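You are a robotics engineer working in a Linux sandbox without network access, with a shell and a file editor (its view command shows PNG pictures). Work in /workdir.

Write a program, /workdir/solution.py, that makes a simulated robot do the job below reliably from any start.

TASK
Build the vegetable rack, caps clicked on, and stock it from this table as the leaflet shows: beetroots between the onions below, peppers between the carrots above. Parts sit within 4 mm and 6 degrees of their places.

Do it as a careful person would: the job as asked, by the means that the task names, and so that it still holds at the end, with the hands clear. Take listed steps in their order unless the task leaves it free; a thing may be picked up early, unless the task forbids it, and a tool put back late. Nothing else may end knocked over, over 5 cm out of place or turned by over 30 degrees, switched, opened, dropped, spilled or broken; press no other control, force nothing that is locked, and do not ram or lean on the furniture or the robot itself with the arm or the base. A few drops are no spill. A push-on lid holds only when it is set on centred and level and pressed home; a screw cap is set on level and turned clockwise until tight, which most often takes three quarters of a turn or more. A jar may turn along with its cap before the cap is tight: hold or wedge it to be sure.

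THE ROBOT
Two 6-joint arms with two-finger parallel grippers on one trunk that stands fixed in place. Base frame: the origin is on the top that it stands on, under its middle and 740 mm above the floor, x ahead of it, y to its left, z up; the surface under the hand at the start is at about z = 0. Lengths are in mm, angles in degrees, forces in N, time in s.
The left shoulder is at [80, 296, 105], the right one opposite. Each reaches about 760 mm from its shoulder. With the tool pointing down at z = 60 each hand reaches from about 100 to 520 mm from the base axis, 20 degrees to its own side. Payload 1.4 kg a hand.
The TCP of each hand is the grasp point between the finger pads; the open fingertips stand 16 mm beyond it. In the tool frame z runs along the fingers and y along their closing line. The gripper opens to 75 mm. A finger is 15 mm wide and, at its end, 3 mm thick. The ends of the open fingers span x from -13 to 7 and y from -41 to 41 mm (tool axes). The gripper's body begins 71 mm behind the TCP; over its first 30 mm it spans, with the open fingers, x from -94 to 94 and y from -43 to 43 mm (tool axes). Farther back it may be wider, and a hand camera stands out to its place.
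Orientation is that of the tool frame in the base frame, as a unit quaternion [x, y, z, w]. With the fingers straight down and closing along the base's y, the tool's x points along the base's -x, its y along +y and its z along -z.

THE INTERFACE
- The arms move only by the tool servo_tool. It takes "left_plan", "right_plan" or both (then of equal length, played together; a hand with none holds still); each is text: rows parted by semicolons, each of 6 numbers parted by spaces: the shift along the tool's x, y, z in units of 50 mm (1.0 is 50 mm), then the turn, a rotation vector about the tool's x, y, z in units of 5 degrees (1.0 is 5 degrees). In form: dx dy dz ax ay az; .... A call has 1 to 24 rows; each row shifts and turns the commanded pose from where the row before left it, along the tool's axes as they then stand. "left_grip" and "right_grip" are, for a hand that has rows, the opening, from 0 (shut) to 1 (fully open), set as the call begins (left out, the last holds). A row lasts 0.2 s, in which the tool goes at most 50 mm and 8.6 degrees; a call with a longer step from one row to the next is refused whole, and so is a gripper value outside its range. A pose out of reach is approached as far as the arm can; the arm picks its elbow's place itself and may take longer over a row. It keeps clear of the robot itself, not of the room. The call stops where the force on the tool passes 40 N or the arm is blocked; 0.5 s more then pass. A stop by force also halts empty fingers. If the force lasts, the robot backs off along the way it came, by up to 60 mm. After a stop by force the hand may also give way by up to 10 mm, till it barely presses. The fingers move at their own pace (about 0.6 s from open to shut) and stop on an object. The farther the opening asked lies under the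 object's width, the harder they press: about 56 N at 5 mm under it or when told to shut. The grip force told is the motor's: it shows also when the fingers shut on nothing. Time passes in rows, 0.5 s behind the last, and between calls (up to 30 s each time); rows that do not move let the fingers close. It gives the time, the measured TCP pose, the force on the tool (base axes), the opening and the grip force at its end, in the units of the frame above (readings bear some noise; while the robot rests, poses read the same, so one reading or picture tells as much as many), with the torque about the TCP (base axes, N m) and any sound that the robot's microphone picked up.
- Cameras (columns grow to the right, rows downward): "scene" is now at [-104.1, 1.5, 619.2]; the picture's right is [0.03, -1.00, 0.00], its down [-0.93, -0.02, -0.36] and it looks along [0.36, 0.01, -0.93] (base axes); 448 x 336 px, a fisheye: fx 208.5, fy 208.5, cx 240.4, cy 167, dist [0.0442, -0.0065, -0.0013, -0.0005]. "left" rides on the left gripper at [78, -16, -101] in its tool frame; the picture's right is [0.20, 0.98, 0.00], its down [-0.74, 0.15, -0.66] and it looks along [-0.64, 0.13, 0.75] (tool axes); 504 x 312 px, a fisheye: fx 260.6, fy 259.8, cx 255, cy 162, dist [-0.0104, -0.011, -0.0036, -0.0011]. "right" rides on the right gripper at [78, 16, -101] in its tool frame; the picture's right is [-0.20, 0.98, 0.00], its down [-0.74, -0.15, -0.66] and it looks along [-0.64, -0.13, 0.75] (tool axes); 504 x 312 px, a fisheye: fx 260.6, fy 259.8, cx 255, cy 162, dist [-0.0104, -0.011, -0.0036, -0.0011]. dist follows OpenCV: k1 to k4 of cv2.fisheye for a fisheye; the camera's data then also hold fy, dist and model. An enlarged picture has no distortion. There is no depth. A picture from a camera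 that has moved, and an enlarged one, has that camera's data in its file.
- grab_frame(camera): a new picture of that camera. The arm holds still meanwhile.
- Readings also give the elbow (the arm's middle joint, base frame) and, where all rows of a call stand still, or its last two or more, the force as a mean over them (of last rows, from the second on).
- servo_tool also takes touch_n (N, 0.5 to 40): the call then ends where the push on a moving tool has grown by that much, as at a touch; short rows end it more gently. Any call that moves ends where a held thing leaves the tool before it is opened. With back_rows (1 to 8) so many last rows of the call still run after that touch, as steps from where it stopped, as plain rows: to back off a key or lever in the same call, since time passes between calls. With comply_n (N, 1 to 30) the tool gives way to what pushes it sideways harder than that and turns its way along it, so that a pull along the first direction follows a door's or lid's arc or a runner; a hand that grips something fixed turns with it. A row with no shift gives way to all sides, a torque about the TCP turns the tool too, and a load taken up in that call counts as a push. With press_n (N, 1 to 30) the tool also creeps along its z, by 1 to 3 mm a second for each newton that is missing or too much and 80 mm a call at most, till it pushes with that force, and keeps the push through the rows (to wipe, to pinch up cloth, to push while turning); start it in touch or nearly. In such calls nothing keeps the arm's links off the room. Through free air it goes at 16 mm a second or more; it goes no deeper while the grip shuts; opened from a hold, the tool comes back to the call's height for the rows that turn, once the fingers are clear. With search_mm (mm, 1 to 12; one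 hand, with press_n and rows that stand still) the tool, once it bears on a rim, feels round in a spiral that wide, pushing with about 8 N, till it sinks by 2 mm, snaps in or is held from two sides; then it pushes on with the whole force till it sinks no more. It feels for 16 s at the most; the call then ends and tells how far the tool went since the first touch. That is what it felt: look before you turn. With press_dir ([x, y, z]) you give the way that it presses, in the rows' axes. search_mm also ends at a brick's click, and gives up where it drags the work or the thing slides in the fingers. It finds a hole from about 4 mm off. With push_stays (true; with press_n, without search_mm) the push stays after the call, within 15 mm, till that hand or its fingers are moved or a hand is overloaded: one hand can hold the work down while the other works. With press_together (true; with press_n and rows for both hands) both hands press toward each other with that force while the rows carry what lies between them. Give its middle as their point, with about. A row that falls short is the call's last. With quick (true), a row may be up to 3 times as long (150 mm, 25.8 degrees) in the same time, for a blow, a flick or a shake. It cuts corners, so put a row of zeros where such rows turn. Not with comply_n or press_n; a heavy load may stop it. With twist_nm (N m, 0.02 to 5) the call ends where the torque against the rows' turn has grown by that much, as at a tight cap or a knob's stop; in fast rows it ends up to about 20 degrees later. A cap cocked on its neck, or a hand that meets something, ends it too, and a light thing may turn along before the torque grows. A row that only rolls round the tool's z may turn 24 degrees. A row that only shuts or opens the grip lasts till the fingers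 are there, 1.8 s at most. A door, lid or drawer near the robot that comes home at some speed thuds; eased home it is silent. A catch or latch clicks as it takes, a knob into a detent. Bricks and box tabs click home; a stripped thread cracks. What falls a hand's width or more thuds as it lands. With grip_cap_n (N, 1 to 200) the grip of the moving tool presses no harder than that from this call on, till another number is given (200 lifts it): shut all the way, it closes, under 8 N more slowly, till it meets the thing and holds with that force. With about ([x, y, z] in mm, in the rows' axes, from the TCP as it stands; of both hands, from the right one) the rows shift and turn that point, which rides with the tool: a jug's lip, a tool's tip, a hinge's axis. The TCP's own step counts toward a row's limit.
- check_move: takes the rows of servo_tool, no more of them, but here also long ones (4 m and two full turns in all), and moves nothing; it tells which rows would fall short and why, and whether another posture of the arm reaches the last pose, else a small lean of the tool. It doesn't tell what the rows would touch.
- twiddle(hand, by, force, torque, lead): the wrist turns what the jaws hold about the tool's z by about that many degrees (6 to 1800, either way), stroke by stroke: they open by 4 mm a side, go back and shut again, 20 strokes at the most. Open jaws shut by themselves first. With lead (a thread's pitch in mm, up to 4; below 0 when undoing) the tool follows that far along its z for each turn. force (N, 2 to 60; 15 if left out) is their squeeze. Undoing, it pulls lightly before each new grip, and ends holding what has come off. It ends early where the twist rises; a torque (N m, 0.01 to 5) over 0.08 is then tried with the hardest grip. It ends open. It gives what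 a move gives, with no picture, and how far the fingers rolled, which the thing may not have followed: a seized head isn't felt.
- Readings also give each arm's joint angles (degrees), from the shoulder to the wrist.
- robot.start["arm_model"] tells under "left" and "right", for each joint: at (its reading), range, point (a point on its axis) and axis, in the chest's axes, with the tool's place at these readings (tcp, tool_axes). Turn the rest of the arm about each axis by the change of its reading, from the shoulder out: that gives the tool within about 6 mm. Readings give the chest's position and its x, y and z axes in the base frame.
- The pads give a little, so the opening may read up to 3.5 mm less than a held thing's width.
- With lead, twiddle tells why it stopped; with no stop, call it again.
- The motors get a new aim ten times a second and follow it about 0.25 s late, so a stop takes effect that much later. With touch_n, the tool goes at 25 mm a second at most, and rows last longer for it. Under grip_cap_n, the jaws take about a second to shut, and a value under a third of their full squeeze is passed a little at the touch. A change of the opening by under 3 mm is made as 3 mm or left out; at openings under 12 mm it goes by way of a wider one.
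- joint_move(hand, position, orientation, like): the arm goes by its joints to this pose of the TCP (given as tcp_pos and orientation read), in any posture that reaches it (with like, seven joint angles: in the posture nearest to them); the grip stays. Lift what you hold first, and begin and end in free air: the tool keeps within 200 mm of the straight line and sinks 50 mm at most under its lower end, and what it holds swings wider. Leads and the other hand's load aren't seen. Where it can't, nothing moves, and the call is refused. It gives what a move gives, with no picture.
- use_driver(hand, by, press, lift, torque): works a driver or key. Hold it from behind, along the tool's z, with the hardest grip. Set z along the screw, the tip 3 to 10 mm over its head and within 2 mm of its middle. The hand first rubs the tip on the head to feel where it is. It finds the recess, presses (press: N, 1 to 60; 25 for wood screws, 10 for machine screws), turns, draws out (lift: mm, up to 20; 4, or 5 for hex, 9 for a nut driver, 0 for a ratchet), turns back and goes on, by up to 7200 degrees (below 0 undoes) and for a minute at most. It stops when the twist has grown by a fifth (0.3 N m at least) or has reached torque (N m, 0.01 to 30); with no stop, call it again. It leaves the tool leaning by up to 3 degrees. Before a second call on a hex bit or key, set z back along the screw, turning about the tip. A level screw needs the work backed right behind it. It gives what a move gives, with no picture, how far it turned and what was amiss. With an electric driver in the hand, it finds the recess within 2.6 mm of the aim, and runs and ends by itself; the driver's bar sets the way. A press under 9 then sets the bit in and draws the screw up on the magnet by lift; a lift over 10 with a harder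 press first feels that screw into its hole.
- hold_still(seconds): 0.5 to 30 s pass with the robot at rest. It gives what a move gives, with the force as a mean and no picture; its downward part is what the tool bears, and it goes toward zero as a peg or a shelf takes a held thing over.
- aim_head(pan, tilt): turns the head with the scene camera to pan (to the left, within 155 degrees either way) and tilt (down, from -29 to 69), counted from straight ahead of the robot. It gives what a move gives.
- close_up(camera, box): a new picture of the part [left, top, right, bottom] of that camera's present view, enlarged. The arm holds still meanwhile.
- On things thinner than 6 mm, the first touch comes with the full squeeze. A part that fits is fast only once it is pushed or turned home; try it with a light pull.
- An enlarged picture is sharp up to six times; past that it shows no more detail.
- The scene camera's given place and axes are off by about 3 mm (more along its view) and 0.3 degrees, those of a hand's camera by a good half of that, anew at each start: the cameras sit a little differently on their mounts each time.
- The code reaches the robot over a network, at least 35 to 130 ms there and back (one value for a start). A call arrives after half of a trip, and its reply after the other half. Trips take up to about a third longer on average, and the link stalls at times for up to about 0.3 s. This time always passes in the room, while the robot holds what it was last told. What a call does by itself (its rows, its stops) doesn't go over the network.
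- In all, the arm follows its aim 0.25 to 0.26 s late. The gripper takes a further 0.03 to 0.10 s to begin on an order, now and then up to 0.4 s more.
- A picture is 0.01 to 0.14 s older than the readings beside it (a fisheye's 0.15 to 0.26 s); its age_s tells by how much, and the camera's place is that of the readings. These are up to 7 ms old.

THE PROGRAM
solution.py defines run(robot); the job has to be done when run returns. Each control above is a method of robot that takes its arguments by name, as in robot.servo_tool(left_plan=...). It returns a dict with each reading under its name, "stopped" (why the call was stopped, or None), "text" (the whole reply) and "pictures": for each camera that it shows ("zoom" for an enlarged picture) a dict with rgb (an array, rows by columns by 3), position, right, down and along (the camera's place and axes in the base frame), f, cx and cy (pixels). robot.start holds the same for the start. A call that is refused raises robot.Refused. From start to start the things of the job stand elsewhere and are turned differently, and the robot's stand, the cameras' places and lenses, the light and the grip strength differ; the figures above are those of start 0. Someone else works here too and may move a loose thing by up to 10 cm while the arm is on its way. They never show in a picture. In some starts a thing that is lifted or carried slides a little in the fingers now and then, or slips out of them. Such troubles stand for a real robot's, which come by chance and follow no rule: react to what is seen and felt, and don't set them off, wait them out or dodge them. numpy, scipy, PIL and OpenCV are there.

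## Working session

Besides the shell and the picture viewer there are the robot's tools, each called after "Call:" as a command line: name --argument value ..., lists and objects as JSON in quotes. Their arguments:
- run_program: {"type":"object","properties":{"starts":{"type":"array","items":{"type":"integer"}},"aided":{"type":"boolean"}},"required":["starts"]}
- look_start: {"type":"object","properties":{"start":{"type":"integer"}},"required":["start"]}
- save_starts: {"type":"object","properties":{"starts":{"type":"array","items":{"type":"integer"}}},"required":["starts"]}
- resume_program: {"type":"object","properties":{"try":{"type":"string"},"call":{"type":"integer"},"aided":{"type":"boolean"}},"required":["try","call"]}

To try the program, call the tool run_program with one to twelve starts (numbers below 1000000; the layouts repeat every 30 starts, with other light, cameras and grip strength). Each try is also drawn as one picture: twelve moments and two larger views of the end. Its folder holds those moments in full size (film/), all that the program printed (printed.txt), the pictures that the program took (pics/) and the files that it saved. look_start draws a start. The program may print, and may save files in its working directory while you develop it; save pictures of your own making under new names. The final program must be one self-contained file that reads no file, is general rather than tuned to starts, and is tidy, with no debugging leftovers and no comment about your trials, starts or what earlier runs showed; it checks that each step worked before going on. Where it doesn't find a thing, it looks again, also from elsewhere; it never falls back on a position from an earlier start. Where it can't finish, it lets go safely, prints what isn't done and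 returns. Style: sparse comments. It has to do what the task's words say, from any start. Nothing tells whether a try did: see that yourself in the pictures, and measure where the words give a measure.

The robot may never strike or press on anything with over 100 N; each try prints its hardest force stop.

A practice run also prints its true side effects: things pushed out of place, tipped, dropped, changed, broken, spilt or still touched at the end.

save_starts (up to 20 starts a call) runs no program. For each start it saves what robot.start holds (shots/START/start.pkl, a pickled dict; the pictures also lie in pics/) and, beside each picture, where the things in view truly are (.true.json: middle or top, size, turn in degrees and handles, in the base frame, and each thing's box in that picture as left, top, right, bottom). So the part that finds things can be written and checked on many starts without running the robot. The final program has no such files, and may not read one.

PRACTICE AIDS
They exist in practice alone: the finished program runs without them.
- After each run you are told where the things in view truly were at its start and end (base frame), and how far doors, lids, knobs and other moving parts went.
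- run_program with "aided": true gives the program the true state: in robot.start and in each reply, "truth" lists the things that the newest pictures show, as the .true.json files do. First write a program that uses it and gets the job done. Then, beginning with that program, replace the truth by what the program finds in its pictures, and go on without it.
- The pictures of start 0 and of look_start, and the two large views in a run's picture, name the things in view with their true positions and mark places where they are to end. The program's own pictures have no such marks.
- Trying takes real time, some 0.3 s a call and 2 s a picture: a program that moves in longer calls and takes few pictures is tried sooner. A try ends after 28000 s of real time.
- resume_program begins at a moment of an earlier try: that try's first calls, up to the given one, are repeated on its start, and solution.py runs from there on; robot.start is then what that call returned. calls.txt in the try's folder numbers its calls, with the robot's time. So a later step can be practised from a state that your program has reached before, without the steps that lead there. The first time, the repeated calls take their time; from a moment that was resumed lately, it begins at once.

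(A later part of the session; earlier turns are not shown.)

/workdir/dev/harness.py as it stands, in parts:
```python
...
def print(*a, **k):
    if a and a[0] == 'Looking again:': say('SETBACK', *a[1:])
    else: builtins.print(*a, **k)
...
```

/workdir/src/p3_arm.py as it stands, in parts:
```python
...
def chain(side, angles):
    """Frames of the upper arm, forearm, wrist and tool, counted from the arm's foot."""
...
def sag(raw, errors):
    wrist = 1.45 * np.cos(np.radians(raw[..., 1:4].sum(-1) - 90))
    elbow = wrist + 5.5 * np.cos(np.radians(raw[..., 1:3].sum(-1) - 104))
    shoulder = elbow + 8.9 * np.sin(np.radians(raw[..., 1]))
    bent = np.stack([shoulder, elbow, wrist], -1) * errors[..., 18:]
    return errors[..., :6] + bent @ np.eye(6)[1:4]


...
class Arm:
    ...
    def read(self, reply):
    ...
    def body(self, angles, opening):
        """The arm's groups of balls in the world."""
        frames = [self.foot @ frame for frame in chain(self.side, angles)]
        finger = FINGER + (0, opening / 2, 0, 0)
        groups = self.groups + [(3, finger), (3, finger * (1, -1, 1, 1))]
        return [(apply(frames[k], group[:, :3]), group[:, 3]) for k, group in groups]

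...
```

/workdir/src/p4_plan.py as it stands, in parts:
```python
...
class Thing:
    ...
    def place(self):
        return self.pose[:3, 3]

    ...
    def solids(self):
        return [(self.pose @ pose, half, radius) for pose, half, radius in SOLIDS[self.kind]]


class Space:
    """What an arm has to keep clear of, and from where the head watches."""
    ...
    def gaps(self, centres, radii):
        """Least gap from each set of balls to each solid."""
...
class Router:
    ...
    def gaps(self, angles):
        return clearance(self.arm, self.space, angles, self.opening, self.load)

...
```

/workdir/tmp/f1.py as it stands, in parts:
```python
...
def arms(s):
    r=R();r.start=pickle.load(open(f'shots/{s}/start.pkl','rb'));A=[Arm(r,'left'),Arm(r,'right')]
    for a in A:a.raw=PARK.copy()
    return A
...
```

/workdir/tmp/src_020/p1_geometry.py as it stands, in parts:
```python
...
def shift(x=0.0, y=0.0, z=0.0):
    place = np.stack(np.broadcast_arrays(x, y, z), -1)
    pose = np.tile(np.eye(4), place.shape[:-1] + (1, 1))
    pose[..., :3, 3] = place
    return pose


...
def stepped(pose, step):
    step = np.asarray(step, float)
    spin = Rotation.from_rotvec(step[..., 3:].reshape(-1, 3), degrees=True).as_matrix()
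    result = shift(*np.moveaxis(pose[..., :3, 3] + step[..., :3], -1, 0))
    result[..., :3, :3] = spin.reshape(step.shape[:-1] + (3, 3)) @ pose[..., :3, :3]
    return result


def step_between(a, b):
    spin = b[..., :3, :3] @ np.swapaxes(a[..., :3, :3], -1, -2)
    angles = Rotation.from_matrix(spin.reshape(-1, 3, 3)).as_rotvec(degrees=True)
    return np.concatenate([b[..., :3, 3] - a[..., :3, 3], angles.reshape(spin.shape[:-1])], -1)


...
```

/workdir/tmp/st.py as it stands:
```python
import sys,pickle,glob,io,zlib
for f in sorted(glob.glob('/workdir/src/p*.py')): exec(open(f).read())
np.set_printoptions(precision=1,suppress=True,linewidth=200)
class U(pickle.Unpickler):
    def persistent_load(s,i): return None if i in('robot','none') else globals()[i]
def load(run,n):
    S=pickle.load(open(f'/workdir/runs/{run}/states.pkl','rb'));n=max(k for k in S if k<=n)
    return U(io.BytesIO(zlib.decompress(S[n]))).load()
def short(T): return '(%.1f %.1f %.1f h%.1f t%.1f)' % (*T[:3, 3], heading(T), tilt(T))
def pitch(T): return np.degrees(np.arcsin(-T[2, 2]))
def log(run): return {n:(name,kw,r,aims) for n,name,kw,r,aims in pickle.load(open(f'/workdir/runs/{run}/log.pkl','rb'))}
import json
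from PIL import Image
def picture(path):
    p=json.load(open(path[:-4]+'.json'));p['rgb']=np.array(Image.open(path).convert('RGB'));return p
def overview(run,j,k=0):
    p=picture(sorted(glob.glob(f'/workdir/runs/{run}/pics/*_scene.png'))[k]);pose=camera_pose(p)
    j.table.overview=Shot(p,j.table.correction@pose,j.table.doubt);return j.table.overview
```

```bash
cd /workdir && python3 - <<'E'
import pickle,glob
for d in sorted(glob.glob('runs/02[012]*/log.pkl')):
    L=pickle.load(open(d,'rb'))
    for n,name,kw,r,aims in L:
        for h in ('left','right'):
            if h+'_joint angles' in r and r[h+'_joint angles'][3]<48: print(d.split('/')[1],n,h,r[h+'_joint angles'],r[h+'_elbow'],r[h+'_tcp_pos'],'LEANT' if 'leant' in r['text'] else '')
E
grep -A12 '^\[57[0-4] ' runs/021_start23/log.txt | cut -c1-220 | head -30
```

```text
020_start0 49 right [75.3, 43.3, 0.0, 44.6, 76.4, 113.1, 40.5] [111.1, -104.9, 297.0] [218.5, 150.2, 127.4] 
020_start18 63 right [77.2, 48.8, 0.0, 42.1, 52.3, 109.0, 29.0] [107.8, -87.0, 279.2] [220.5, 254.6, 121.0] 
020_start18 71 right [59.3, 53.3, 0.0, 39.0, 69.0, 93.7, -40.9] [178.1, -101.1, 262.9] [361.1, 130.3, 76.3] 
020_start2 24 left [71.1, 46.8, 0.0, 40.0, 60.8, 81.9, 6.3] [129.1, 98.9, 286.0] [209.8, -224.3, 135.4] 
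020_start23 57 right [86.0, 43.6, 0.0, 46.5, 70.9, 114.6, 63.2] [73.8, -98.1, 296.1] [128.7, 203.5, 120.8] 
021_start0 76 right [82.4, 48.5, 0.0, 44.5, 76.8, 127.5, 59.5] [88.9, -83.9, 279.9] [194.6, 170.5, 98.2] 
021_start0 161 left [65.2, 40.2, 0.0, 34.0, 67.3, 71.6, -22.5] [140.0, 127.1, 306.9] [246.8, -192.6, 220.7] 
021_start0 166 left [65.6, 38.5, 0.0, 40.6, 63.3, 70.7, -22.7] [135.9, 132.0, 312.0] [241.9, -194.7, 204.7] 
021_start0 167 left [65.5, 37.9, 0.0, 41.4, 62.7, 70.4, -22.7] [136.1, 133.8, 313.1] [241.9, -194.1, 206.3] 
021_start0 168 left [65.5, 37.8, 0.0, 41.4, 62.5, 70.4, -22.6] [134.9, 135.0, 314.1] [241.5, -195.0, 207.7] 
021_start0 169 left [65.5, 37.8, 0.0, 41.0, 62.5, 69.9, -22.8] [134.9, 135.0, 314.1] [240.6, -196.2, 210.4] 
021_start0 170 left [65.5, 37.4, 0.0, 41.3, 62.1, 69.5, -22.4] [135.1, 136.0, 315.1] [239.1, -196.4, 213.2] 
021_start0 173 left [65.3, 37.0, 0.0, 42.0, 61.6, 69.8, -22.6] [135.0, 137.1, 315.9] [241.9, -195.5, 213.4] 
021_start0 174 left [65.6, 37.0, 0.0, 42.0, 61.7, 69.7, -22.8] [134.1, 137.0, 316.0] [239.6, -196.3, 213.4] 
021_start0 175 left [65.3, 36.8, 0.0, 42.4, 61.4, 69.8, -22.6] [133.9, 138.0, 315.9] [241.7, -195.2, 213.1] 
021_start0 176 left [65.5, 36.8, 0.0, 42.2, 61.5, 69.7, -22.7] [133.9, 138.0, 315.9] [239.7, -195.9, 214.2] 
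021_start0 177 left [65.3, 36.7, 0.0, 42.4, 61.5, 69.7, -22.7] [134.0, 137.9, 317.3] [241.4, -195.2, 214.0] 
021_start0 180 left [65.4, 36.7, 0.0, 42.3, 61.5, 69.6, -22.9] [134.0, 137.9, 317.3] [240.9, -195.4, 214.4] 
021_start0 181 left [65.2, 36.8, 0.0, 40.6, 62.6, 69.6, -22.9] [135.1, 138.1, 316.2] [241.6, -194.0, 222.1] 
021_start0 182 left [65.4, 42.7, 0.0, 26.7, 71.3, 72.6, -22.7] [143.0, 118.8, 298.9] [248.3, -192.7, 231.4] 
021_start0 195 left [60.3, 33.9, 0.0, 34.8, 71.8, 70.3, -21.2] [143.1, 155.1, 323.8] [268.2, -147.5, 261.4] 
021_start0 196 left [65.1, 39.2, 0.0, 35.3, 67.0, 70.6, -22.6] [139.1, 129.9, 310.1] [244.5, -190.1, 222.2] 
021_start0 201 left [65.0, 39.8, 0.0, 35.1, 66.0, 70.6, -22.5] [140.1, 129.1, 308.0] [247.1, -194.6, 220.9] 
021_start0 202 left [65.2, 39.8, 0.0, 34.4, 65.8, 70.4, -22.9] [139.2, 128.1, 308.1] [246.1, -197.2, 224.8] 
021_start0 203 left [65.2, 42.0, 0.0, 28.0, 71.1, 71.5, -22.8] [143.0, 122.2, 301.1] [246.9, -190.7, 231.2] 
021_start0 217 left [65.0, 39.0, 0.0, 36.4, 65.5, 71.3, -22.7] [139.1, 131.0, 309.9] [249.0, -192.6, 220.6] 
021_start0 222 left [65.4, 38.5, 0.0, 41.2, 63.1, 70.6, -22.5] [136.9, 133.2, 312.1] [243.2, -193.7, 201.9] 
021_start0 223 left [65.4, 38.3, 0.0, 41.1, 63.1, 70.4, -22.7] [136.1, 133.2, 312.0] [241.8, -194.1, 204.0] 
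021_start0 224 left [65.4, 37.8, 0.0, 40.9, 62.7, 69.8, -22.7] [136.1, 135.1, 314.1] [241.1, -195.2, 210.6] 
021_start0 225 left [65.4, 37.7, 0.0, 41.1, 62.5, 69.8, -22.7] [134.9, 134.9, 314.1] [240.9, -195.7, 211.4] 
021_start0 226 left [65.5, 37.7, 0.0, 41.1, 62.5, 69.8, -22.7] [134.9, 134.9, 314.1] [240.9, -195.7, 211.5] 
021_start0 229 left [65.3, 37.3, 0.0, 41.5, 62.1, 69.7, -22.7] [135.1, 137.1, 315.0] [241.9, -195.1, 213.0] 
021_start0 230 left [65.5, 36.7, 0.0, 42.6, 61.4, 69.7, -22.7] [134.1, 138.0, 316.9] [240.3, -195.2, 212.1] 
021_start0 231 left [65.5, 36.7, 0.0, 42.6, 61.4, 69.7, -22.7] [134.1, 138.0, 316.9] [240.2, -195.1, 212.2] 
021_start0 232 left [65.5, 36.7, 0.0, 42.6, 61.4, 69.7, -22.7] [134.1, 138.0, 316.9] [240.2, -195.1, 212.2] 
021_start0 233 left [65.5, 36.7, 0.0, 42.7, 61.4, 69.7, -22.7] [134.1, 138.0, 316.9] [240.1, -195.1, 212.2] 
021_start0 236 left [65.3, 36.7, 0.0, 42.8, 61.4, 69.6, -22.5] [134.1, 138.0, 316.9] [240.6, -194.8, 212.3] 
021_start0 237 left [65.5, 36.7, 0.0, 42.2, 61.8, 69.6, -22.7] [134.1, 138.0, 316.9] [239.4, -194.8, 214.5] 
021_start0 238 left [65.4, 36.7, 0.0, 42.3, 61.7, 69.6, -22.7] [134.1, 138.0, 316.9] [240.4, -194.6, 214.5] 
021_start0 239 left [65.5, 36.7, 0.0, 42.3, 61.5, 69.6, -22.6] [134.1, 138.0, 316.9] [239.8, -195.2, 214.9] 
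021_start0 240 left [65.5, 36.7, 0.0, 42.3, 61.5, 69.6, -22.6] [134.1, 138.0, 316.9] [239.8, -195.2, 214.9] 
021_start0 243 left [65.4, 36.6, 0.0, 42.3, 61.5, 69.5, -22.7] [134.0, 139.0, 317.1] [240.2, -195.0, 215.1] 
021_start0 244 left [65.5, 36.7, 0.0, 42.3, 61.5, 69.6, -22.7] [134.1, 138.0, 317.1] [239.7, -195.3, 215.0] 
021_start0 245 left [65.5, 36.7, 0.0, 42.3, 61.5, 69.6, -22.7] [134.1, 138.0, 317.1] [239.7, -195.3, 215.0] 
021_start0 246 left [65.5, 36.7, 0.0, 42.3, 61.5, 69.6, -22.7] [134.1, 138.0, 317.1] [239.7, -195.3, 215.1] 
021_start0 247 left [65.5, 36.6, 0.0, 42.3, 61.5, 69.6, -22.7] [134.1, 138.0, 317.1] [239.7, -195.3, 215.1] 
021_start0 249 left [65.2, 40.5, 0.0, 31.7, 68.3, 71.9, -22.8] [140.0, 126.1, 306.1] [248.9, -192.6, 229.0] 
021_start0 254 left [65.5, 37.8, 0.0, 40.5, 63.4, 70.5, -22.9] [135.1, 135.0, 314.1] [241.6, -193.5, 211.9] 
021_start0 255 left [65.3, 37.0, 0.0, 41.5, 62.4, 69.7, -22.9] [135.2, 138.0, 316.0] [241.5, -193.3, 214.9] 
021_start0 256 left [65.4, 36.9, 0.0, 41.7, 62.2, 69.6, -22.9] [134.0, 138.0, 316.0] [240.4, -194.3, 215.0] 
021_start0 257 left [65.2, 36.7, 0.0, 42.3, 62.0, 69.5, -23.0] [134.1, 139.0, 316.9] [241.3, -193.3, 213.9] 
021_start0 258 left [65.3, 36.6, 0.0, 42.5, 61.8, 69.5, -23.0] [134.1, 139.0, 316.9] [240.4, -193.6, 213.9] 
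021_start0 261 left [65.2, 36.6, 0.0, 42.2, 61.7, 69.6, -22.8] [134.1, 139.0, 316.9] [241.8, -193.8, 215.9] 
021_start0 262 left [65.4, 36.6, 0.0, 42.2, 61.7, 69.6, -22.6] [134.1, 139.0, 316.9] [239.8, -194.5, 216.0] 
021_start0 263 left [65.3, 36.5, 0.0, 42.1, 61.8, 69.8, -22.8] [134.1, 139.0, 316.9] [241.7, -193.8, 216.3] 
021_start0 264 left [65.3, 36.5, 0.0, 42.6, 61.2, 69.4, -22.7] [134.1, 139.0, 316.9] [240.7, -195.3, 215.6] 
021_start0 265 left [65.2, 36.5, 0.0, 42.6, 61.3, 70.1, -22.7] [134.1, 139.0, 316.9] [243.5, -194.3, 214.6] 
021_start0 268 left [65.2, 36.3, 0.0, 42.9, 61.2, 69.6, -22.8] [134.0, 139.9, 318.0] [241.8, -194.1, 214.7] 
021_start0 269 left [65.3, 36.3, 0.0, 42.9, 61.2, 69.6, -22.8] [134.0, 139.9, 318.0] [241.4, -194.3, 214.8] 
021_start0 270 left [65.4, 36.3, 0.0, 42.9, 61.2, 69.6, -22.8] [133.1, 139.9, 317.9] [240.1, -194.6, 215.0] 
021_start0 271 left [65.2, 36.3, 0.0, 42.9, 61.2, 69.6, -22.8] [133.9, 140.1, 318.1] [241.8, -194.3, 214.8] 
021_start0 272 left [65.2, 36.3, 0.0, 42.9, 61.2, 69.6, -22.8] [133.9, 140.1, 318.1] [241.6, -194.3, 215.0] 
021_start0 275 left [65.2, 36.3, 0.0, 42.9, 61.2, 69.6, -22.8] [133.9, 140.1, 318.1] [242.0, -194.2, 214.9] 
021_start0 276 left [65.3, 36.3, 0.0, 42.9, 61.2, 69.6, -22.8] [133.9, 140.1, 318.1] [240.7, -194.6, 214.9] 
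021_start0 277 left [65.2, 36.3, 0.0, 43.0, 61.1, 69.6, -22.8] [133.9, 140.1, 318.1] [242.3, -194.2, 214.9] 
021_start0 278 left [65.3, 36.3, 0.0, 42.9, 61.2, 69.2, -22.8] [133.9, 140.1, 318.1] [240.5, -194.2, 215.5] 
021_start0 279 left [65.2, 36.3, 0.0, 42.7, 61.4, 69.7, -22.8] [133.9, 140.1, 318.1] [242.5, -193.5, 215.8] 
021_start0 281 left [65.2, 41.1, 0.0, 30.3, 69.0, 72.0, -22.8] [141.0, 124.1, 304.1] [249.3, -192.8, 230.1] 
021_start0 286 left [65.1, 36.7, 0.0, 42.9, 62.2, 70.3, -23.0] [135.1, 139.0, 316.9] [243.3, -190.4, 208.9] 
021_start0 287 left [65.2, 36.1, 0.0, 43.8, 61.4, 69.9, -23.0] [132.9, 141.2, 317.9] [241.7, -191.5, 211.2] 
021_start0 288 left [65.1, 36.1, 0.0, 43.8, 61.4, 69.9, -23.0] [133.9, 140.9, 317.9] [242.6, -191.1, 211.2] 
021_start0 289 left [65.2, 35.5, 0.0, 44.7, 60.5, 69.1, -23.0] [132.9, 142.9, 320.0] [240.3, -192.2, 212.2] 
021_start0 290 left [65.0, 35.5, 0.0, 43.9, 61.2, 69.5, -23.1] [132.9, 142.9, 320.0] [242.4, -190.2, 215.9] 
021_start0 293 left [64.9, 36.5, 0.0, 40.6, 62.0, 70.1, -23.0] [135.1, 139.9, 316.9] [246.7, -194.0, 225.1] 
021_start0 294 left [65.1, 40.4, 0.0, 31.5, 68.2, 72.1, -23.0] [141.0, 126.9, 305.9] [250.6, -192.2, 231.1] 
021_start0 308 left [65.0, 39.4, 0.0, 35.4, 65.8, 71.5, -22.7] [139.0, 130.0, 309.0] [249.6, -193.4, 222.2] 
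021_start0 313 left [65.3, 38.3, 0.0, 41.0, 63.0, 70.6, -22.6] [137.1, 132.9, 312.1] [243.6, -193.9, 204.9] 
021_start0 314 left [65.4, 37.6, 0.0, 41.9, 62.2, 70.2, -22.7] [135.0, 135.0, 314.0] [242.0, -194.8, 207.8] 
021_start0 315 left [65.3, 37.5, 0.0, 41.7, 62.3, 69.8, -22.6] [136.0, 136.2, 313.9] [241.7, -194.9, 209.5] 
021_start0 316 left [65.5, 37.0, 0.0, 42.5, 61.7, 69.7, -22.7] [134.1, 137.1, 316.0] [239.4, -195.5, 210.2] 
021_start0 317 left [65.5, 36.5, 0.0, 43.5, 60.8, 69.9, -22.3] [134.0, 139.0, 317.1] [240.4, -195.6, 210.5] 
021_start0 320 left [65.4, 36.6, 0.0, 42.5, 61.4, 69.7, -22.9] [134.0, 139.0, 317.1] [240.8, -194.9, 214.7] 
021_start0 321 left [65.5, 36.6, 0.0, 41.4, 62.0, 69.1, -22.8] [133.2, 139.2, 317.2] [238.1, -195.7, 220.5] 
021_start18 65 right [77.3, 48.9, 0.0, 42.3, 51.9, 109.2, 29.3] [108.1, -86.1, 277.9] [220.4, 255.9, 119.6] 
021_start18 378 right [42.8, 32.2, 0.0, 44.6, 69.4, 79.7, -21.8] [178.1, -191.1, 328.0] [407.2, 39.7, 219.9] 
021_start18 379 right [69.2, 18.7, 0.0, 45.4, 81.5, 75.5, -13.9] [97.1, -202.2, 354.9] [172.4, 83.3, 295.7] 
021_start18 380 right [81.8, 28.9, 0.0, 44.1, 74.0, 75.5, -20.4] [81.2, -154.0, 336.1] [99.1, 158.8, 242.3] 
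021_start18 456 right [44.9, 48.6, 0.0, 43.9, 69.0, 94.6, -49.0] [214.2, -146.1, 279.0] [456.2, 29.4, 94.4] 
021_start18 458 right [45.0, 52.1, 0.0, 47.4, 62.7, 95.0, -50.1] [222.1, -138.2, 266.9] [465.6, 37.3, 51.5] 
021_start18 459 right [44.8, 54.9, 0.0, 47.2, 60.2, 95.0, -50.3] [226.9, -134.0, 257.0] [472.1, 41.8, 30.2] 
021_start18 460 right [44.8, 54.9, 0.0, 47.2, 59.9, 94.9, -50.2] [226.9, -134.0, 257.0] [472.8, 42.7, 30.5] 
021_start18 461 right [44.8, 54.9, 0.0, 47.2, 59.9, 94.9, -50.2] [226.9, -134.0, 257.0] [472.8, 42.7, 30.5] 
021_start18 462 right [44.8, 57.6, 0.0, 31.7, 72.4, 94.9, -50.3] [231.7, -129.0, 246.8] [473.0, 42.7, 76.2] 
021_start2 23 left [71.0, 46.6, 0.0, 40.1, 60.2, 81.8, 6.4] [129.1, 99.9, 286.0] [210.9, -225.6, 136.7] 
021_start2 446 right [15.8, 15.1, 0.0, 44.5, 83.6, 50.7, -54.2] [145.0, -276.0, 360.1] [408.3, -120.2, 340.2] 
021_start23 57 right [86.0, 44.1, 0.0, 45.5, 71.7, 114.4, 63.3] [74.0, -97.0, 294.9] [128.6, 203.4, 121.2] 
021_start23 574 right [46.2, 52.9, 0.0, 41.7, 55.8, 76.7, -31.1] [219.9, -132.9, 264.2] [439.9, 119.4, 75.4] 
021_start23 575 right [41.6, 56.0, 0.0, 33.2, 59.9, 78.4, -42.3] [238.9, -141.1, 253.0] [490.7, 88.1, 90.6] LEANT
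021_start23 576 right [43.7, 41.5, 0.0, 32.0, 74.6, 87.8, -26.6] [201.1, -165.1, 303.1] [435.7, 40.1, 204.8] LEANT
021_start25 72 right [54.8, 49.1, 0.0, 45.5, 54.5, 76.3, -10.7] [186.9, -121.0, 278.1] [353.6, 170.2, 92.0] 
021_start25 86 right [50.1, 54.4, 0.0, 45.0, 42.9, 65.6, -68.2] [210.9, -120.0, 259.0] [434.7, 196.7, 76.0] 
021_start25 102 left [46.5, 51.8, 0.0, 43.1, 69.5, 91.3, 7.0] [216.9, 135.1, 268.1] [402.9, -62.9, 64.0] 
021_start25 266 left [-20.2, 35.0, 0.0, 44.6, 74.8, 91.5, 1.6] [221.0, 359.0, 321.1] [495.9, 463.8, 188.4] 
021_start25 267 left [-14.9, 27.3, 0.0, 44.3, 82.2, 91.9, 7.1] [196.0, 336.2, 340.2] [467.3, 408.6, 239.1] 
021_start4 121 right [52.5, 32.7, 0.0, 47.6, 76.1, 101.0, 22.4] [159.1, -171.1, 326.9] [348.0, 50.1, 191.5] 
021_start5 55 right [53.1, 49.1, 0.0, 40.3, 62.1, 82.8, -42.1] [192.2, -124.1, 278.0] [397.7, 135.5, 111.2] 
021_start5 142 left [18.6, 12.7, 0.0, 45.4, 78.1, 92.7, 17.9] [134.1, 275.1, 362.9] [428.6, 169.7, 340.3] 
021_start5 143 left [59.0, 31.7, 0.0, 41.6, 77.1, 92.0, 4.1] [142.1, 163.9, 330.1] [297.8, -90.0, 227.1] 
021_start5 148 left [59.6, 30.6, 0.0, 47.8, 73.2, 92.1, 3.9] [138.1, 167.0, 332.1] [294.2, -93.3, 207.8] 
021_start5 149 left [59.5, 30.3, 0.0, 47.4, 73.0, 92.0, 3.5] [138.0, 168.0, 333.2] [295.5, -93.8, 212.5] 
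021_start5 152 left [59.5, 30.3, 0.0, 47.9, 72.9, 92.0, 3.7] [138.0, 168.0, 333.2] [295.6, -93.4, 210.1] 
021_start5 155 left [59.5, 30.3, 0.0, 47.1, 73.3, 92.0, 3.8] [138.0, 168.0, 333.2] [295.3, -93.6, 213.6] 
021_start5 156 left [59.5, 30.6, 0.0, 46.1, 74.0, 92.0, 3.8] [138.0, 167.0, 332.1] [295.2, -93.0, 216.0] 
021_start5 157 left [59.5, 30.6, 0.0, 46.3, 73.8, 92.1, 3.8] [138.0, 167.0, 332.1] [295.4, -93.7, 215.5] 
021_start5 158 left [59.5, 30.6, 0.0, 47.3, 73.6, 92.0, 3.8] [138.0, 167.0, 332.1] [294.3, -92.8, 210.2] 
021_start5 159 left [59.6, 30.6, 0.0, 44.8, 75.0, 92.1, 3.8] [138.0, 167.0, 332.1] [293.9, -92.4, 221.7] 
021_start9 46 right [54.6, 47.7, 0.0, 38.5, 67.6, 92.0, -61.6] [185.0, -123.8, 282.9] [410.2, 116.6, 135.2] 
021_start9 116 left [61.1, 31.7, 0.0, 46.3, 64.9, 89.9, 5.1] [136.9, 160.9, 329.9] [296.1, -136.1, 221.1] 
021_start9 122 left [61.9, 32.8, 0.0, 47.9, 63.5, 89.6, 5.0] [137.0, 156.1, 326.7] [290.8, -143.6, 204.7] 
021_start9 124 left [61.9, 33.5, 0.0, 47.0, 64.1, 89.5, 4.8] [137.9, 154.1, 324.9] [291.1, -144.5, 204.1] 
021_start9 125 left [61.8, 33.4, 0.0, 46.9, 64.1, 89.7, 4.9] [137.9, 154.1, 324.9] [292.9, -143.2, 204.3] 
021_start9 128 left [61.6, 33.0, 0.0, 47.7, 63.7, 89.6, 4.8] [138.1, 155.8, 326.0] [294.0, -142.1, 204.5] 
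022_start0 569 right [75.1, 42.9, 0.0, 45.1, 76.1, 112.8, 40.6] [111.0, -107.0, 298.1] [219.4, 149.9, 128.4] 
022_start2 23 left [71.2, 46.9, 0.0, 39.9, 60.3, 82.0, 6.3] [129.1, 98.9, 286.0] [210.0, -226.3, 135.5] 
022_start5 54 right [53.1, 48.8, 0.0, 40.3, 61.8, 82.8, -41.9] [191.0, -124.9, 278.9] [397.9, 136.4, 114.7] 
022_start5 147 right [34.9, 50.7, 0.0, 39.8, 82.0, 88.5, -49.0] [244.0, -171.9, 271.8] [463.9, -53.0, 87.2] 
[571 842s]    settle err [-0.3 -0.5 -2.  -0.2  0.3 -0. ] F [-2.7 -2.  -0.7]
[573 844s]    fingers 0 -> 21.5 51.9
[574 846s]    slide z58 err [ 2.3  2.   2.9  0.5 -0.5 -0.1] F [-10.8 -12.2  -3.9] open 21.5 part [2.5 2.1 3. ]
[574 846s] SNAP 574
[574 846s]    route right 4 1.3s
[579 858s]    fit yellow cam448 m0.57 (208.9 -5.6 128.3 h6.5 t0.5) moved [ 0.2 -0.3  1.1 -0.1 -0.3 -0. ] sd [0.6 0.4 0.8 0.4 0.4 0.1]
[580 858s]    fit yellow cam504 m0.91 (209.4 -5.7 127.3 h6.4 t0.2) moved [ 0.5 -0.1 -1.  -0.1  0.2 -0.1] sd [0.2 0.3 0.3 0.1 0.1 0.1]
[580 858s]    fit yellow cam504 m0.92 (209.2 -5.9 127.0 h6.6 t0.4) moved [-0.2 -0.2 -0.2  0.3  0.5  0.2] sd [0.2 0.6 0.7 0.6 0.2 0.3]
[580 858s]    learn right 15 miss [-2.4  1.3 -0.  -0.3 -0.7 -0.1] tcp moved [-0.3 -0.1  0. ] left [-1.9  1.3 -0.  -0.3 -0.6 -0.1]
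[581 858s]    fit cap cam504 m0.63 (80.8 35.3 214.2 h96.5 t0.8) moved [-0.5 -0.1 -1.2 -0.6 -0.1  0.1] sd [0.5 1.9 1.1 1.8 0.9 1. ]
[581 858s]    fit yellow cam504 m0.91 (209.2 -5.9 127.6 h6.4 t0.3) moved [ 0.2 -0.3 -0.7 -0.   0.2 -0.1] sd [0.2 0.3 0.3 0.1 0.1 0.1]
[582 858s]    fit cap cam448 m0.00 (80.2 35.3 214.6 h96.6 t1.0) moved [0. 0. 0. 0. 0. 0.] sd [0.7 2.  1.3 1.8 0.9 1. ]
[582 858s]    gauge (80.2 35.3 214.6 h96.6 t1.0) grip moved [-0.9 -0.1 -0.9 -0.5 -0.3  0.2] TRUE None (array([ 3.3,  0.6, -1.3]),)
[587 865s]    settle err [ 0.6  0.6 -0.5  0.   0.  -0.1] F [-0.4 -2.8 -3.4] part [ 0.6  0.6 -0.5]
[588 865s]    fit cap cam504 m0.63 (77.9 31.2 205.4 h96.4 t0.6) moved [-0.7  0.7 -1.  -0.   0.3  0.1] sd [0.5 1.9 1.1 1.9 0.9 1. ]
[588 865s]    fit yellow cam504 m0.91 (210.3 -5.9 127.9 h6.3 t0.3) moved [ 1.4 -0.3 -0.4 -0.   0.1 -0.2] sd [0.2 0.3 0.3 0.1 0.1 0.1]
[589 865s]    fit cap cam448 m0.00 (76.3 31.0 205.6 h96.6 t0.5) moved [0. 0. 0. 0. 0. 0.] sd [0.7 2.  1.3 1.9 0.9 1. ]
```

```bash
cd /workdir && ls runs/021_start23/film; ls runs/021_start23/pics | grep -E '^5[67]' | tr '\n' ' '; python3 - <<'E'
import pickle
L=pickle.load(open('/workdir/runs/021_start23/log.pkl','rb'))
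for n,name,kw,r,aims in L:
    if 565<=n<=578: print(n,name,r.get('right_joint angles'),r.get('right_ft_force'),r.get('right_tcp_pos'),r.get('left_tcp_pos'))
E
```

```text
00_0s.png
01_53s.png
02_114s.png
03_185s.png
04_278s.png
05_408s.png
06_559s.png
07_691s.png
08_842s.png
09_1033s.png
10_1198s.png
11_1319s.png
572_zoom.json 572_zoom.png 575_zoom.json 575_zoom.png 565 servo_tool [41.7, 45.5, 0.0, 51.2, 50.2, 75.1, -29.8] [-4.6, -4.2, -1.3] [462.4, 86.9, 99.2] [283.3, 206.8, 606.2]
566 servo_tool [44.0, 45.8, 0.0, 52.3, 53.4, 75.6, -32.6] [-0.7, -1.2, -2.3] [437.4, 90.1, 84.1] [283.3, 206.8, 606.2]
567 close_up None None None None
568 servo_tool [45.7, 48.7, 0.0, 54.5, 47.7, 76.6, -31.7] [-8.0, -8.8, -1.9] [436.5, 108.6, 53.3] [283.3, 206.8, 606.2]
569 servo_tool [46.2, 52.1, 0.0, 52.3, 46.1, 76.6, -31.3] [0.7, -0.9, 0.6] [440.7, 119.6, 36.4] [283.3, 206.8, 606.2]
570 servo_tool [46.1, 52.2, 0.0, 52.9, 45.6, 76.8, -31.2] [6.6, 5.7, 1.8] [440.9, 118.9, 32.3] [283.3, 206.8, 606.2]
571 servo_tool [46.2, 51.8, 0.0, 53.5, 45.9, 76.6, -31.2] [-2.7, -2.0, -0.7] [437.7, 117.2, 31.9] [283.3, 206.9, 606.2]
572 servo_tool [46.2, 51.8, 0.0, 53.4, 45.9, 76.6, -31.2] [-0.2, -0.4, 0.4] [437.7, 117.4, 32.2] [283.3, 206.9, 606.2]
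573 servo_tool [46.2, 51.8, 0.0, 53.4, 45.9, 76.6, -31.2] [-0.3, -0.8, 0.2] [437.7, 117.5, 32.2] [283.3, 206.9, 606.2]
574 servo_tool [46.2, 52.9, 0.0, 41.7, 55.8, 76.7, -31.1] [-10.8, -12.2, -3.9] [439.9, 119.4, 75.4] [283.3, 206.9, 606.2]
575 servo_tool [41.6, 56.0, 0.0, 33.2, 59.9, 78.4, -42.3] [-13.1, -11.2, -5.0] [490.7, 88.1, 90.6] [283.2, 206.8, 606.3]
576 servo_tool [43.7, 41.5, 0.0, 32.0, 74.6, 87.8, -26.6] [8.0, 6.2, 5.5] [435.7, 40.1, 204.8] [283.2, 206.9, 606.3]
577 servo_tool [73.5, 12.1, 0.0, 54.3, 58.7, 90.2, -11.8] [1.4, 4.1, 4.6] [196.3, 126.3, 343.0] [283.2, 206.9, 606.3]
578 servo_tool [89.6, 5.5, 0.0, 73.8, 67.9, 87.4, -6.2] [1.1, 3.0, 2.5] [60.0, 68.4, 246.6] [283.2, 206.9, 606.3]
```

```bash
cd /workdir && python3 - <<'E'
exec(open('/workdir/tmp/st.py').read())
j=load('021_start23',574); overview('021_start23',j,1); arm=j.arms[1]; L=log('021_start23')
raw=lambda n: np.delete(L[n][2]['right_joint angles'],2)
print(arm.errors)
for a,b in ((574,575),(575,576)):
  for s in (0,.25,.5,.75,1):
    r=raw(a)+s*(raw(b)-raw(a)); ang=r+sag(r,arm.errors)
    out=[]
    for k,(c,rad) in enumerate(arm.body(ang,20)[:4]):
        best=min((Space(t.solids()).gaps(c[None],rad).min(),t.kind,tuple(t.place.round())) for t in j.table.things)
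        out.append('%d: %.0f %s'%(k,best[0],best[1]))
    print(a,s,ang,out)
print(arm.body(ang,20)[2][0])
E
```

```text
[ 0.8 -0.4 -0.2  7.2  0.1  0.8 28.2 -5.1 -4.5  0.5 -0.2  0.   0.3  1.6 -0.4  0.  -0.  -0.   0.1  0.1  0.6]
574 0 [ 47.   53.4  41.9  63.4  76.8 -30.3] ['0: 42 yellow', '1: 44 yellow', '2: 55 cap', '3: 67 yellow']
574 0.25 [ 45.9  54.2  39.8  64.4  77.3 -33.1] ['0: 41 yellow', '1: 43 yellow', '2: 56 cap', '3: 75 yellow']
574 0.5 [ 44.7  54.9  37.7  65.4  77.7 -35.9] ['0: 40 yellow', '1: 42 yellow', '2: 57 cap', '3: 84 yellow']
574 0.75 [ 43.6  55.7  35.5  66.5  78.1 -38.7] ['0: 40 yellow', '1: 42 yellow', '2: 59 cap', '3: 93 yellow']
574 1 [ 42.4  56.5  33.4  67.5  78.5 -41.5] ['0: 40 yellow', '1: 42 yellow', '2: 61 cap', '3: 101 yellow']
575 0 [ 42.4  56.5  33.4  67.5  78.5 -41.5] ['0: 40 yellow', '1: 42 yellow', '2: 61 cap', '3: 101 yellow']
575 0.25 [ 42.9  52.8  33.1  71.2  80.9 -37.6] ['0: 52 yellow', '1: 54 yellow', '2: 82 cap', '3: 103 cap']
575 0.5 [ 43.5  49.2  32.8  74.9  83.2 -33.7] ['0: 62 yellow', '1: 67 yellow', '2: 105 cap', '3: 107 cap']
575 0.75 [ 44.   45.5  32.5  78.5  85.6 -29.8] ['0: 70 yellow', '1: 80 yellow', '2: 127 cap', '3: 116 cap']
575 1 [ 44.5  41.8  32.2  82.2  87.9 -25.8] ['0: 79 yellow', '1: 93 yellow', '2: 149 yellow', '3: 129 cap']
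[[ 249.  -148.5  370.6]
 [ 282.3 -115.8  384.4]
 [ 315.7  -83.   398.2]
 [ 349.   -50.2  412. ]
 [ 382.3  -17.5  425.9]]
```

View /workdir/runs/021_start23/film/08_842s.png

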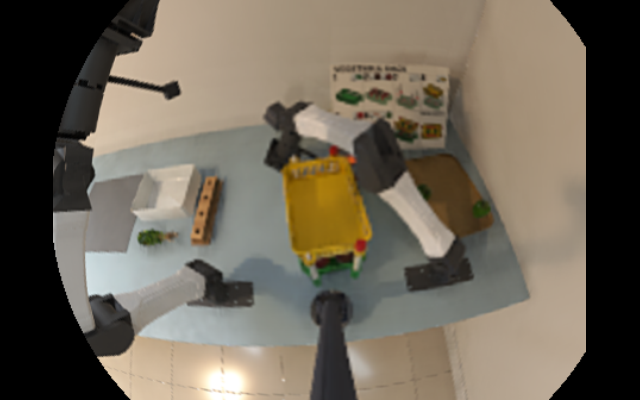

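```bash
cd /workdir && python3 - <<'E'
exec(open('/workdir/tmp/st.py').read())
np.set_printoptions(precision=2,suppress=True,linewidth=220)
for d in sorted(glob.glob('runs/02[12]*/cal.pkl')):
    C=pickle.load(open(d,'rb'))
    for side,(e,c,v) in zip((1,-1),C):
        print(d.split('/')[1].ljust(12),side,len(v),e[:6].round(1),e[6:9].round(1),e[9:12].round(1),e[12:15].round(1),e[15:18].round(1),e[18:], 'sd foot',np.sqrt(np.diag(c))[6:9].round(1))
E
```

```text
021_start0   1 6 [ 0.2 -0.3 -0.1  1.7  0.2 -1.4] [10.6 -0.4 -1.1] [ 0.1 -0.6 -0. ] [ 1.7 -0.4 -1.7] [0.2 0.1 0. ] [0.04 0.08 0.49] sd foot [1.1 0.9 2.4]
021_start0   -1 6 [-0.3 -0.8  0.2 -0.9  0.4 -2.1] [-1.7  1.4  0.4] [-0.2  0.  -0. ] [-0.1  0.1 -1.1] [-0.  -0.1 -0. ] [0.04 0.06 0.49] sd foot [1.7 1.3 2.6]
021_start18  1 10 [ 0.   0.7 -0.4  0.8  0.2 -2.6] [ 8.2  0.7 -0.8] [ 0.3 -1.  -0. ] [ 2.  -0.9 -1.7] [-0.1 -0.1  0. ] [0.05 0.08 0.51] sd foot [0.6 0.5 1.4]
021_start18  -1 9 [ 0.  -0.5 -0.5  0.1 -0.  -0. ] [ 1.   2.2 -3. ] [-0.2 -0.6  0. ] [-0.9  1.   0.6] [-0.2 -0.1 -0. ] [0.07 0.06 0.11] sd foot [1.4 1.3 1.6]
021_start2   1 6 [-0.1 -0.5 -0.1  0.3  1.5  1. ] [ 4.3 -3.4 -0.1] [ 0.  -0.2  0. ] [ 1.5  0.7 -0.2] [-0.1 -0.1 -0. ] [0.06 0.07 0.53] sd foot [2.4 2.1 2.7]
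021_start2   -1 17 [ 0.4 -0.2  0.2 -0.5  1.4 -3. ] [ 8.   2.1 -0.6] [ 0.1 -0.9  0. ] [-0.5  0.4 -0.3] [-0.2  0.  -0. ] [0.12 0.07 0.42] sd foot [0.5 0.5 1. ]
021_start23  1 11 [-0.   0.   0.5 -2.3 -0.1 -1.7] [-7.9 -0.9  2.3] [ 0.2 -1.   0. ] [ 0.3  0.4 -0.8] [0.1 0.  0. ] [0.04 0.07 0.55] sd foot [0.8 0.8 1.5]
021_start23  -1 21 [ 0.8 -0.2 -0.2  7.2  0.1  0.8] [28.1 -4.7 -4.9] [ 0.7 -0.4  0. ] [ 0.   1.7 -0.7] [ 0.   0.1 -0. ] [0.07 0.07 0.5 ] sd foot [0.8 0.8 1. ]
021_start25  1 13 [ 0.1  0.3  0.4 -0.5 -0.2 -0.5] [ 4.9 -0.6  1.7] [ 0.1 -0.9 -0. ] [-0.3 -0.9 -0.8] [-0.1  0.3  0. ] [0.04 0.07 0.58] sd foot [0.6 0.5 1.7]
021_start25  -1 11 [-0.8 -0.9  0.3 -2.6 -2.3  5.3] [-7.9 -5.7  2.8] [ 0.  -0.1 -0. ] [ 2.  -0.8 -1.6] [-0.2  0.1  0.1] [0.06 0.08 0.3 ] sd foot [1.3 1.3 2. ]
021_start4   1 0 [0. 0. 0. 0. 0. 0.] [0. 0. 0.] [0. 0. 0.] [0. 0. 0.] [0. 0. 0.] [0.07 0.07 0.4 ] sd foot [5. 5. 5.]
021_start4   -1 21 [-0.4  0.   0.6 -0.8 -2.2 -1.4] [-2.8 -3.9  0.3] [ 0.  -0.9 -0. ] [ 1.1 -2.  -2.2] [-0.1  0.   0. ] [0.06 0.07 0.5 ] sd foot [0.5 0.5 1.3]
021_start5   1 15 [ 0.2  0.4 -0.5  3.4  0.2  1.9] [12.6  3.5 -1.7] [ 0.3 -0.8 -0. ] [-0.6 -1.2 -1.8] [0.1 0.1 0. ] [0.04 0.07 0.42] sd foot [0.7 0.6 1.4]
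021_start5   -1 12 [-0.6 -0.7 -0.5 -3.7 -0.7 -5.8] [-19.1   7.9  -3. ] [-0.3 -0.7 -0. ] [-1.7  0.3  0.1] [-0.  -0.1 -0.1] [0.07 0.07 0.11] sd foot [1.3 1.3 1.4]
021_start9   1 10 [-0.6  0.5 -0.8  0.8 -1.8 -5.9] [ 2.1  0.5 -2. ] [ 0.3 -0.8  0. ] [ 0.6  1.  -0.4] [0.  0.2 0. ] [0.03 0.07 0.35] sd foot [0.9 0.7 1.9]
021_start9   -1 8 [-0.2 -0.9 -0.3  0.5 -1.2  1.4] [ 1.3 -1.9 -3.4] [-0.3 -0.3 -0. ] [-0.4 -1.3  0.7] [-0.   0.2  0. ] [0.06 0.07 0.16] sd foot [1.3 1.1 1.6]
022_start0   1 6 [ 0.3 -0.7 -0.4  2.   0.3 -1.4] [10.6  0.1 -2. ] [ 0.2 -0.3 -0. ] [ 0.9 -0.7 -1.6] [0.2 0.3 0. ] [0.06 0.07 0.5 ] sd foot [1.2 0.8 2. ]
022_start0   -1 6 [-0.1 -0.7  0.3 -0.9  0.2 -1.9] [0.7 1.7 0.6] [-0.2 -0.3 -0. ] [ 1.5 -0.3 -0.9] [-0. -0. -0.] [0.03 0.06 0.43] sd foot [1.4 1.5 2.4]
022_start2   1 6 [-0.1 -0.5 -0.2  0.3  1.5  1. ] [ 4.2 -3.3 -0.4] [ 0.  -0.2  0. ] [ 1.2  0.7 -0.1] [-0.1 -0.1 -0. ] [0.07 0.07 0.55] sd foot [2.4 2.1 2.7]
022_start2   -1 6 [ 0.3 -0.7  0.1 -0.2  1.4 -3.1] [ 8.8  2.6 -1.5] [-0.  -0.8  0. ] [-0.3 -0.   0. ] [-0.2  0.2 -0. ] [0.12 0.07 0.51] sd foot [0.8 0.8 2.3]
022_start4   1 0 [0. 0. 0. 0. 0. 0.] [0. 0. 0.] [0. 0. 0.] [0. 0. 0.] [0. 0. 0.] [0.07 0.07 0.4 ] sd foot [5. 5. 5.]
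022_start4   -1 6 [-0.6  0.2  0.3 -0.6 -2.2 -1.7] [-2.9 -4.1 -0.2] [ 0.1 -0.9 -0. ] [ 2.1 -1.8 -1.3] [-0.1 -0.1  0. ] [0.04 0.08 0.45] sd foot [0.7 0.7 2.1]
022_start5   1 6 [0.2 0.1 0.1 2.9 0.1 1.8] [13.   4.6 -0.1] [ 0.3 -0.6 -0. ] [-1.2 -1.3 -1.3] [0.1 0.1 0. ] [0.02 0.07 0.43] sd foot [0.8 0.7 3.5]
022_start5   -1 6 [-0.4 -0.6 -0.4 -3.9 -0.8 -5.7] [-17.2   7.4  -0.9] [-0.4 -0.9 -0. ] [-0.9  0.6  1.1] [ 0.  -0.1 -0.1] [0.06 0.06 0.2 ] sd foot [1.9 1.8 2.5]
```

```bash
cd /workdir && python3 - <<'E'
exec(open('/workdir/tmp/st.py').read())
np.set_printoptions(precision=1,suppress=True,linewidth=220)
R=[];EE=[]
for d in sorted(glob.glob('runs/021*/cal.pkl')):
    C=pickle.load(open(d,'rb')); s=d.split('start')[1].split('/')[0]
    st=pickle.load(open(f'shots/{s}/start.pkl','rb'))
    for side,nm,(e,c,v) in zip((1,-1),('left','right'),C):
        if not v: continue
        raw=np.delete(st[nm+'_joint angles'],2); F=shift(60,300*side)
        out=[]
        for r in (raw,np.array([0,25,75,80,90,0.])):
            out.append(step_between(F@chain(side,r)[3],stepped(F,e[6:12])@chain(side,r+sag(r,e))[3]))
        print(s.ljust(3),side,raw,out[0],out[1]); R.append(np.r_[out[0][:3],out[1][:3]]);EE.append(e*np.r_[[1]*9,side,1,1,1,side,1,1,1,1,1,1,1])
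print(np.mean(R,0),np.std(R,0))
np.set_printoptions(precision=2)
print(np.mean(EE,0));print(np.std(EE,0))
E
```

```text
0   1 [11.8 25.  75.3 80.5 89.5 11.7] [ 1.3  1.3  2.   0.7  1.4 -1.7] [ 1.3 -0.4  2.2  0.3  1.5 -1.7]
0   -1 [ 0.4 26.4 73.7 81.9 89.6  0.7] [ 0.4 -2.6 -0.  -0.5 -0.9  1.8] [ 0.2 -2.6  0.1 -0.6 -0.8  1.8]
18  1 [ 0.5 25.2 76.2 79.5 89.6  0.6] [ 3.2  2.6 -0.5  0.5  0.9 -2.6] [ 3.1  2.5 -0.5  0.5  0.9 -2.6]
18  -1 [ 0.5 26.  73.8 81.9 89.6  0.6] [ 0.2  2.6  0.2 -0.2 -0.5  0. ] [ 0.2  2.6  0.3 -0.2 -0.5  0. ]
2   1 [ 0.5 25.3 76.5 79.2 89.5  0.7] [ 1.6  0.8 -0.2  1.6  0.4  1.1] [ 1.5  0.8 -0.2  1.6  0.5  1.1]
2   -1 [ 0.4 26.4 73.6 81.9 89.7  0.8] [ 5.8 -2.3 -3.3 -1.2  0.2  3.5] [ 5.7 -2.3 -3.1 -1.3  0.3  3.4]
23  1 [ 0.5 25.2 77.3 78.7 89.5  0.6] [-3.6 -0.3  1.1  0.1 -2.1 -1.7] [-3.6 -0.3  1.3  0.2 -2.  -1.7]
23  -1 [ 0.6 24.1 73.4 80.9 89.4  0.7] [-3.2 -2.1  1.3  0.4  7.3  0.1] [-2.9 -1.6  2.   0.5  7.3  0.1]
25  1 [ 0.6 25.4 76.1 79.5 89.6  0.5] [ 2.1 -1.4  0.  -0.1  0.  -0.5] [ 2.1 -1.5  0.1 -0.1  0.1 -0.5]
25  -1 [ 0.5 26.2 73.7 82.5 89.6 -0.7] [-0.1 -0.   0.6  2.2 -2.1 -6.2] [-0.1 -0.2  1.   2.4 -2.1 -6.1]
4   -1 [ 0.5 26.4 73.7 81.9 89.6  0.6] [-4.8 -1.  -1.4  2.2 -0.3  0.9] [-4.9 -1.1 -1.4  2.2 -0.3  1. ]
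5   1 [ 0.6 25.3 77.1 78.3 89.5  0.7] [-2.7  1.1  2.2  0.6  3.3  1.7] [-2.8  0.8  2.1  0.6  3.3  1.7]
5   -1 [ 0.4 26.4 71.9 83.  89.8  1.1] [-4.6  2.9 -0.2  0.3 -4.7  5.2] [-4.5  2.7  0.3  0.2 -4.6  5.2]
9   1 [ 0.5 25.3 76.6 78.9 89.7  0.7] [-1.   2.9  0.3 -1.6  0.3 -5.3] [-1.1  2.9  0.3 -1.6  0.4 -5.3]
9   -1 [ 0.5 26.3 73.8 81.6 89.5  0.5] [-1.5  2.   0.1  0.8 -0.  -1.7] [-1.5  2.   0.1  0.9 -0.  -1.7]
[-0.5  0.4  0.1 -0.5  0.3  0.3] [2.9 1.9 1.3 2.9 1.8 1.3]
[-0.08 -0.19 -0.09  0.23 -0.3  -0.94  2.78 -0.21 -0.87  0.1  -0.62 -0.    0.31 -0.05 -0.79 -0.04  0.05  0.    0.06  0.07  0.4 ]
[ 0.4   0.5   0.42  2.5   1.12  2.8  10.41  3.41  2.11  0.26  0.34  0.01  1.1   1.01  0.86  0.1   0.12  0.04  0.02  0.01  0.16]
```

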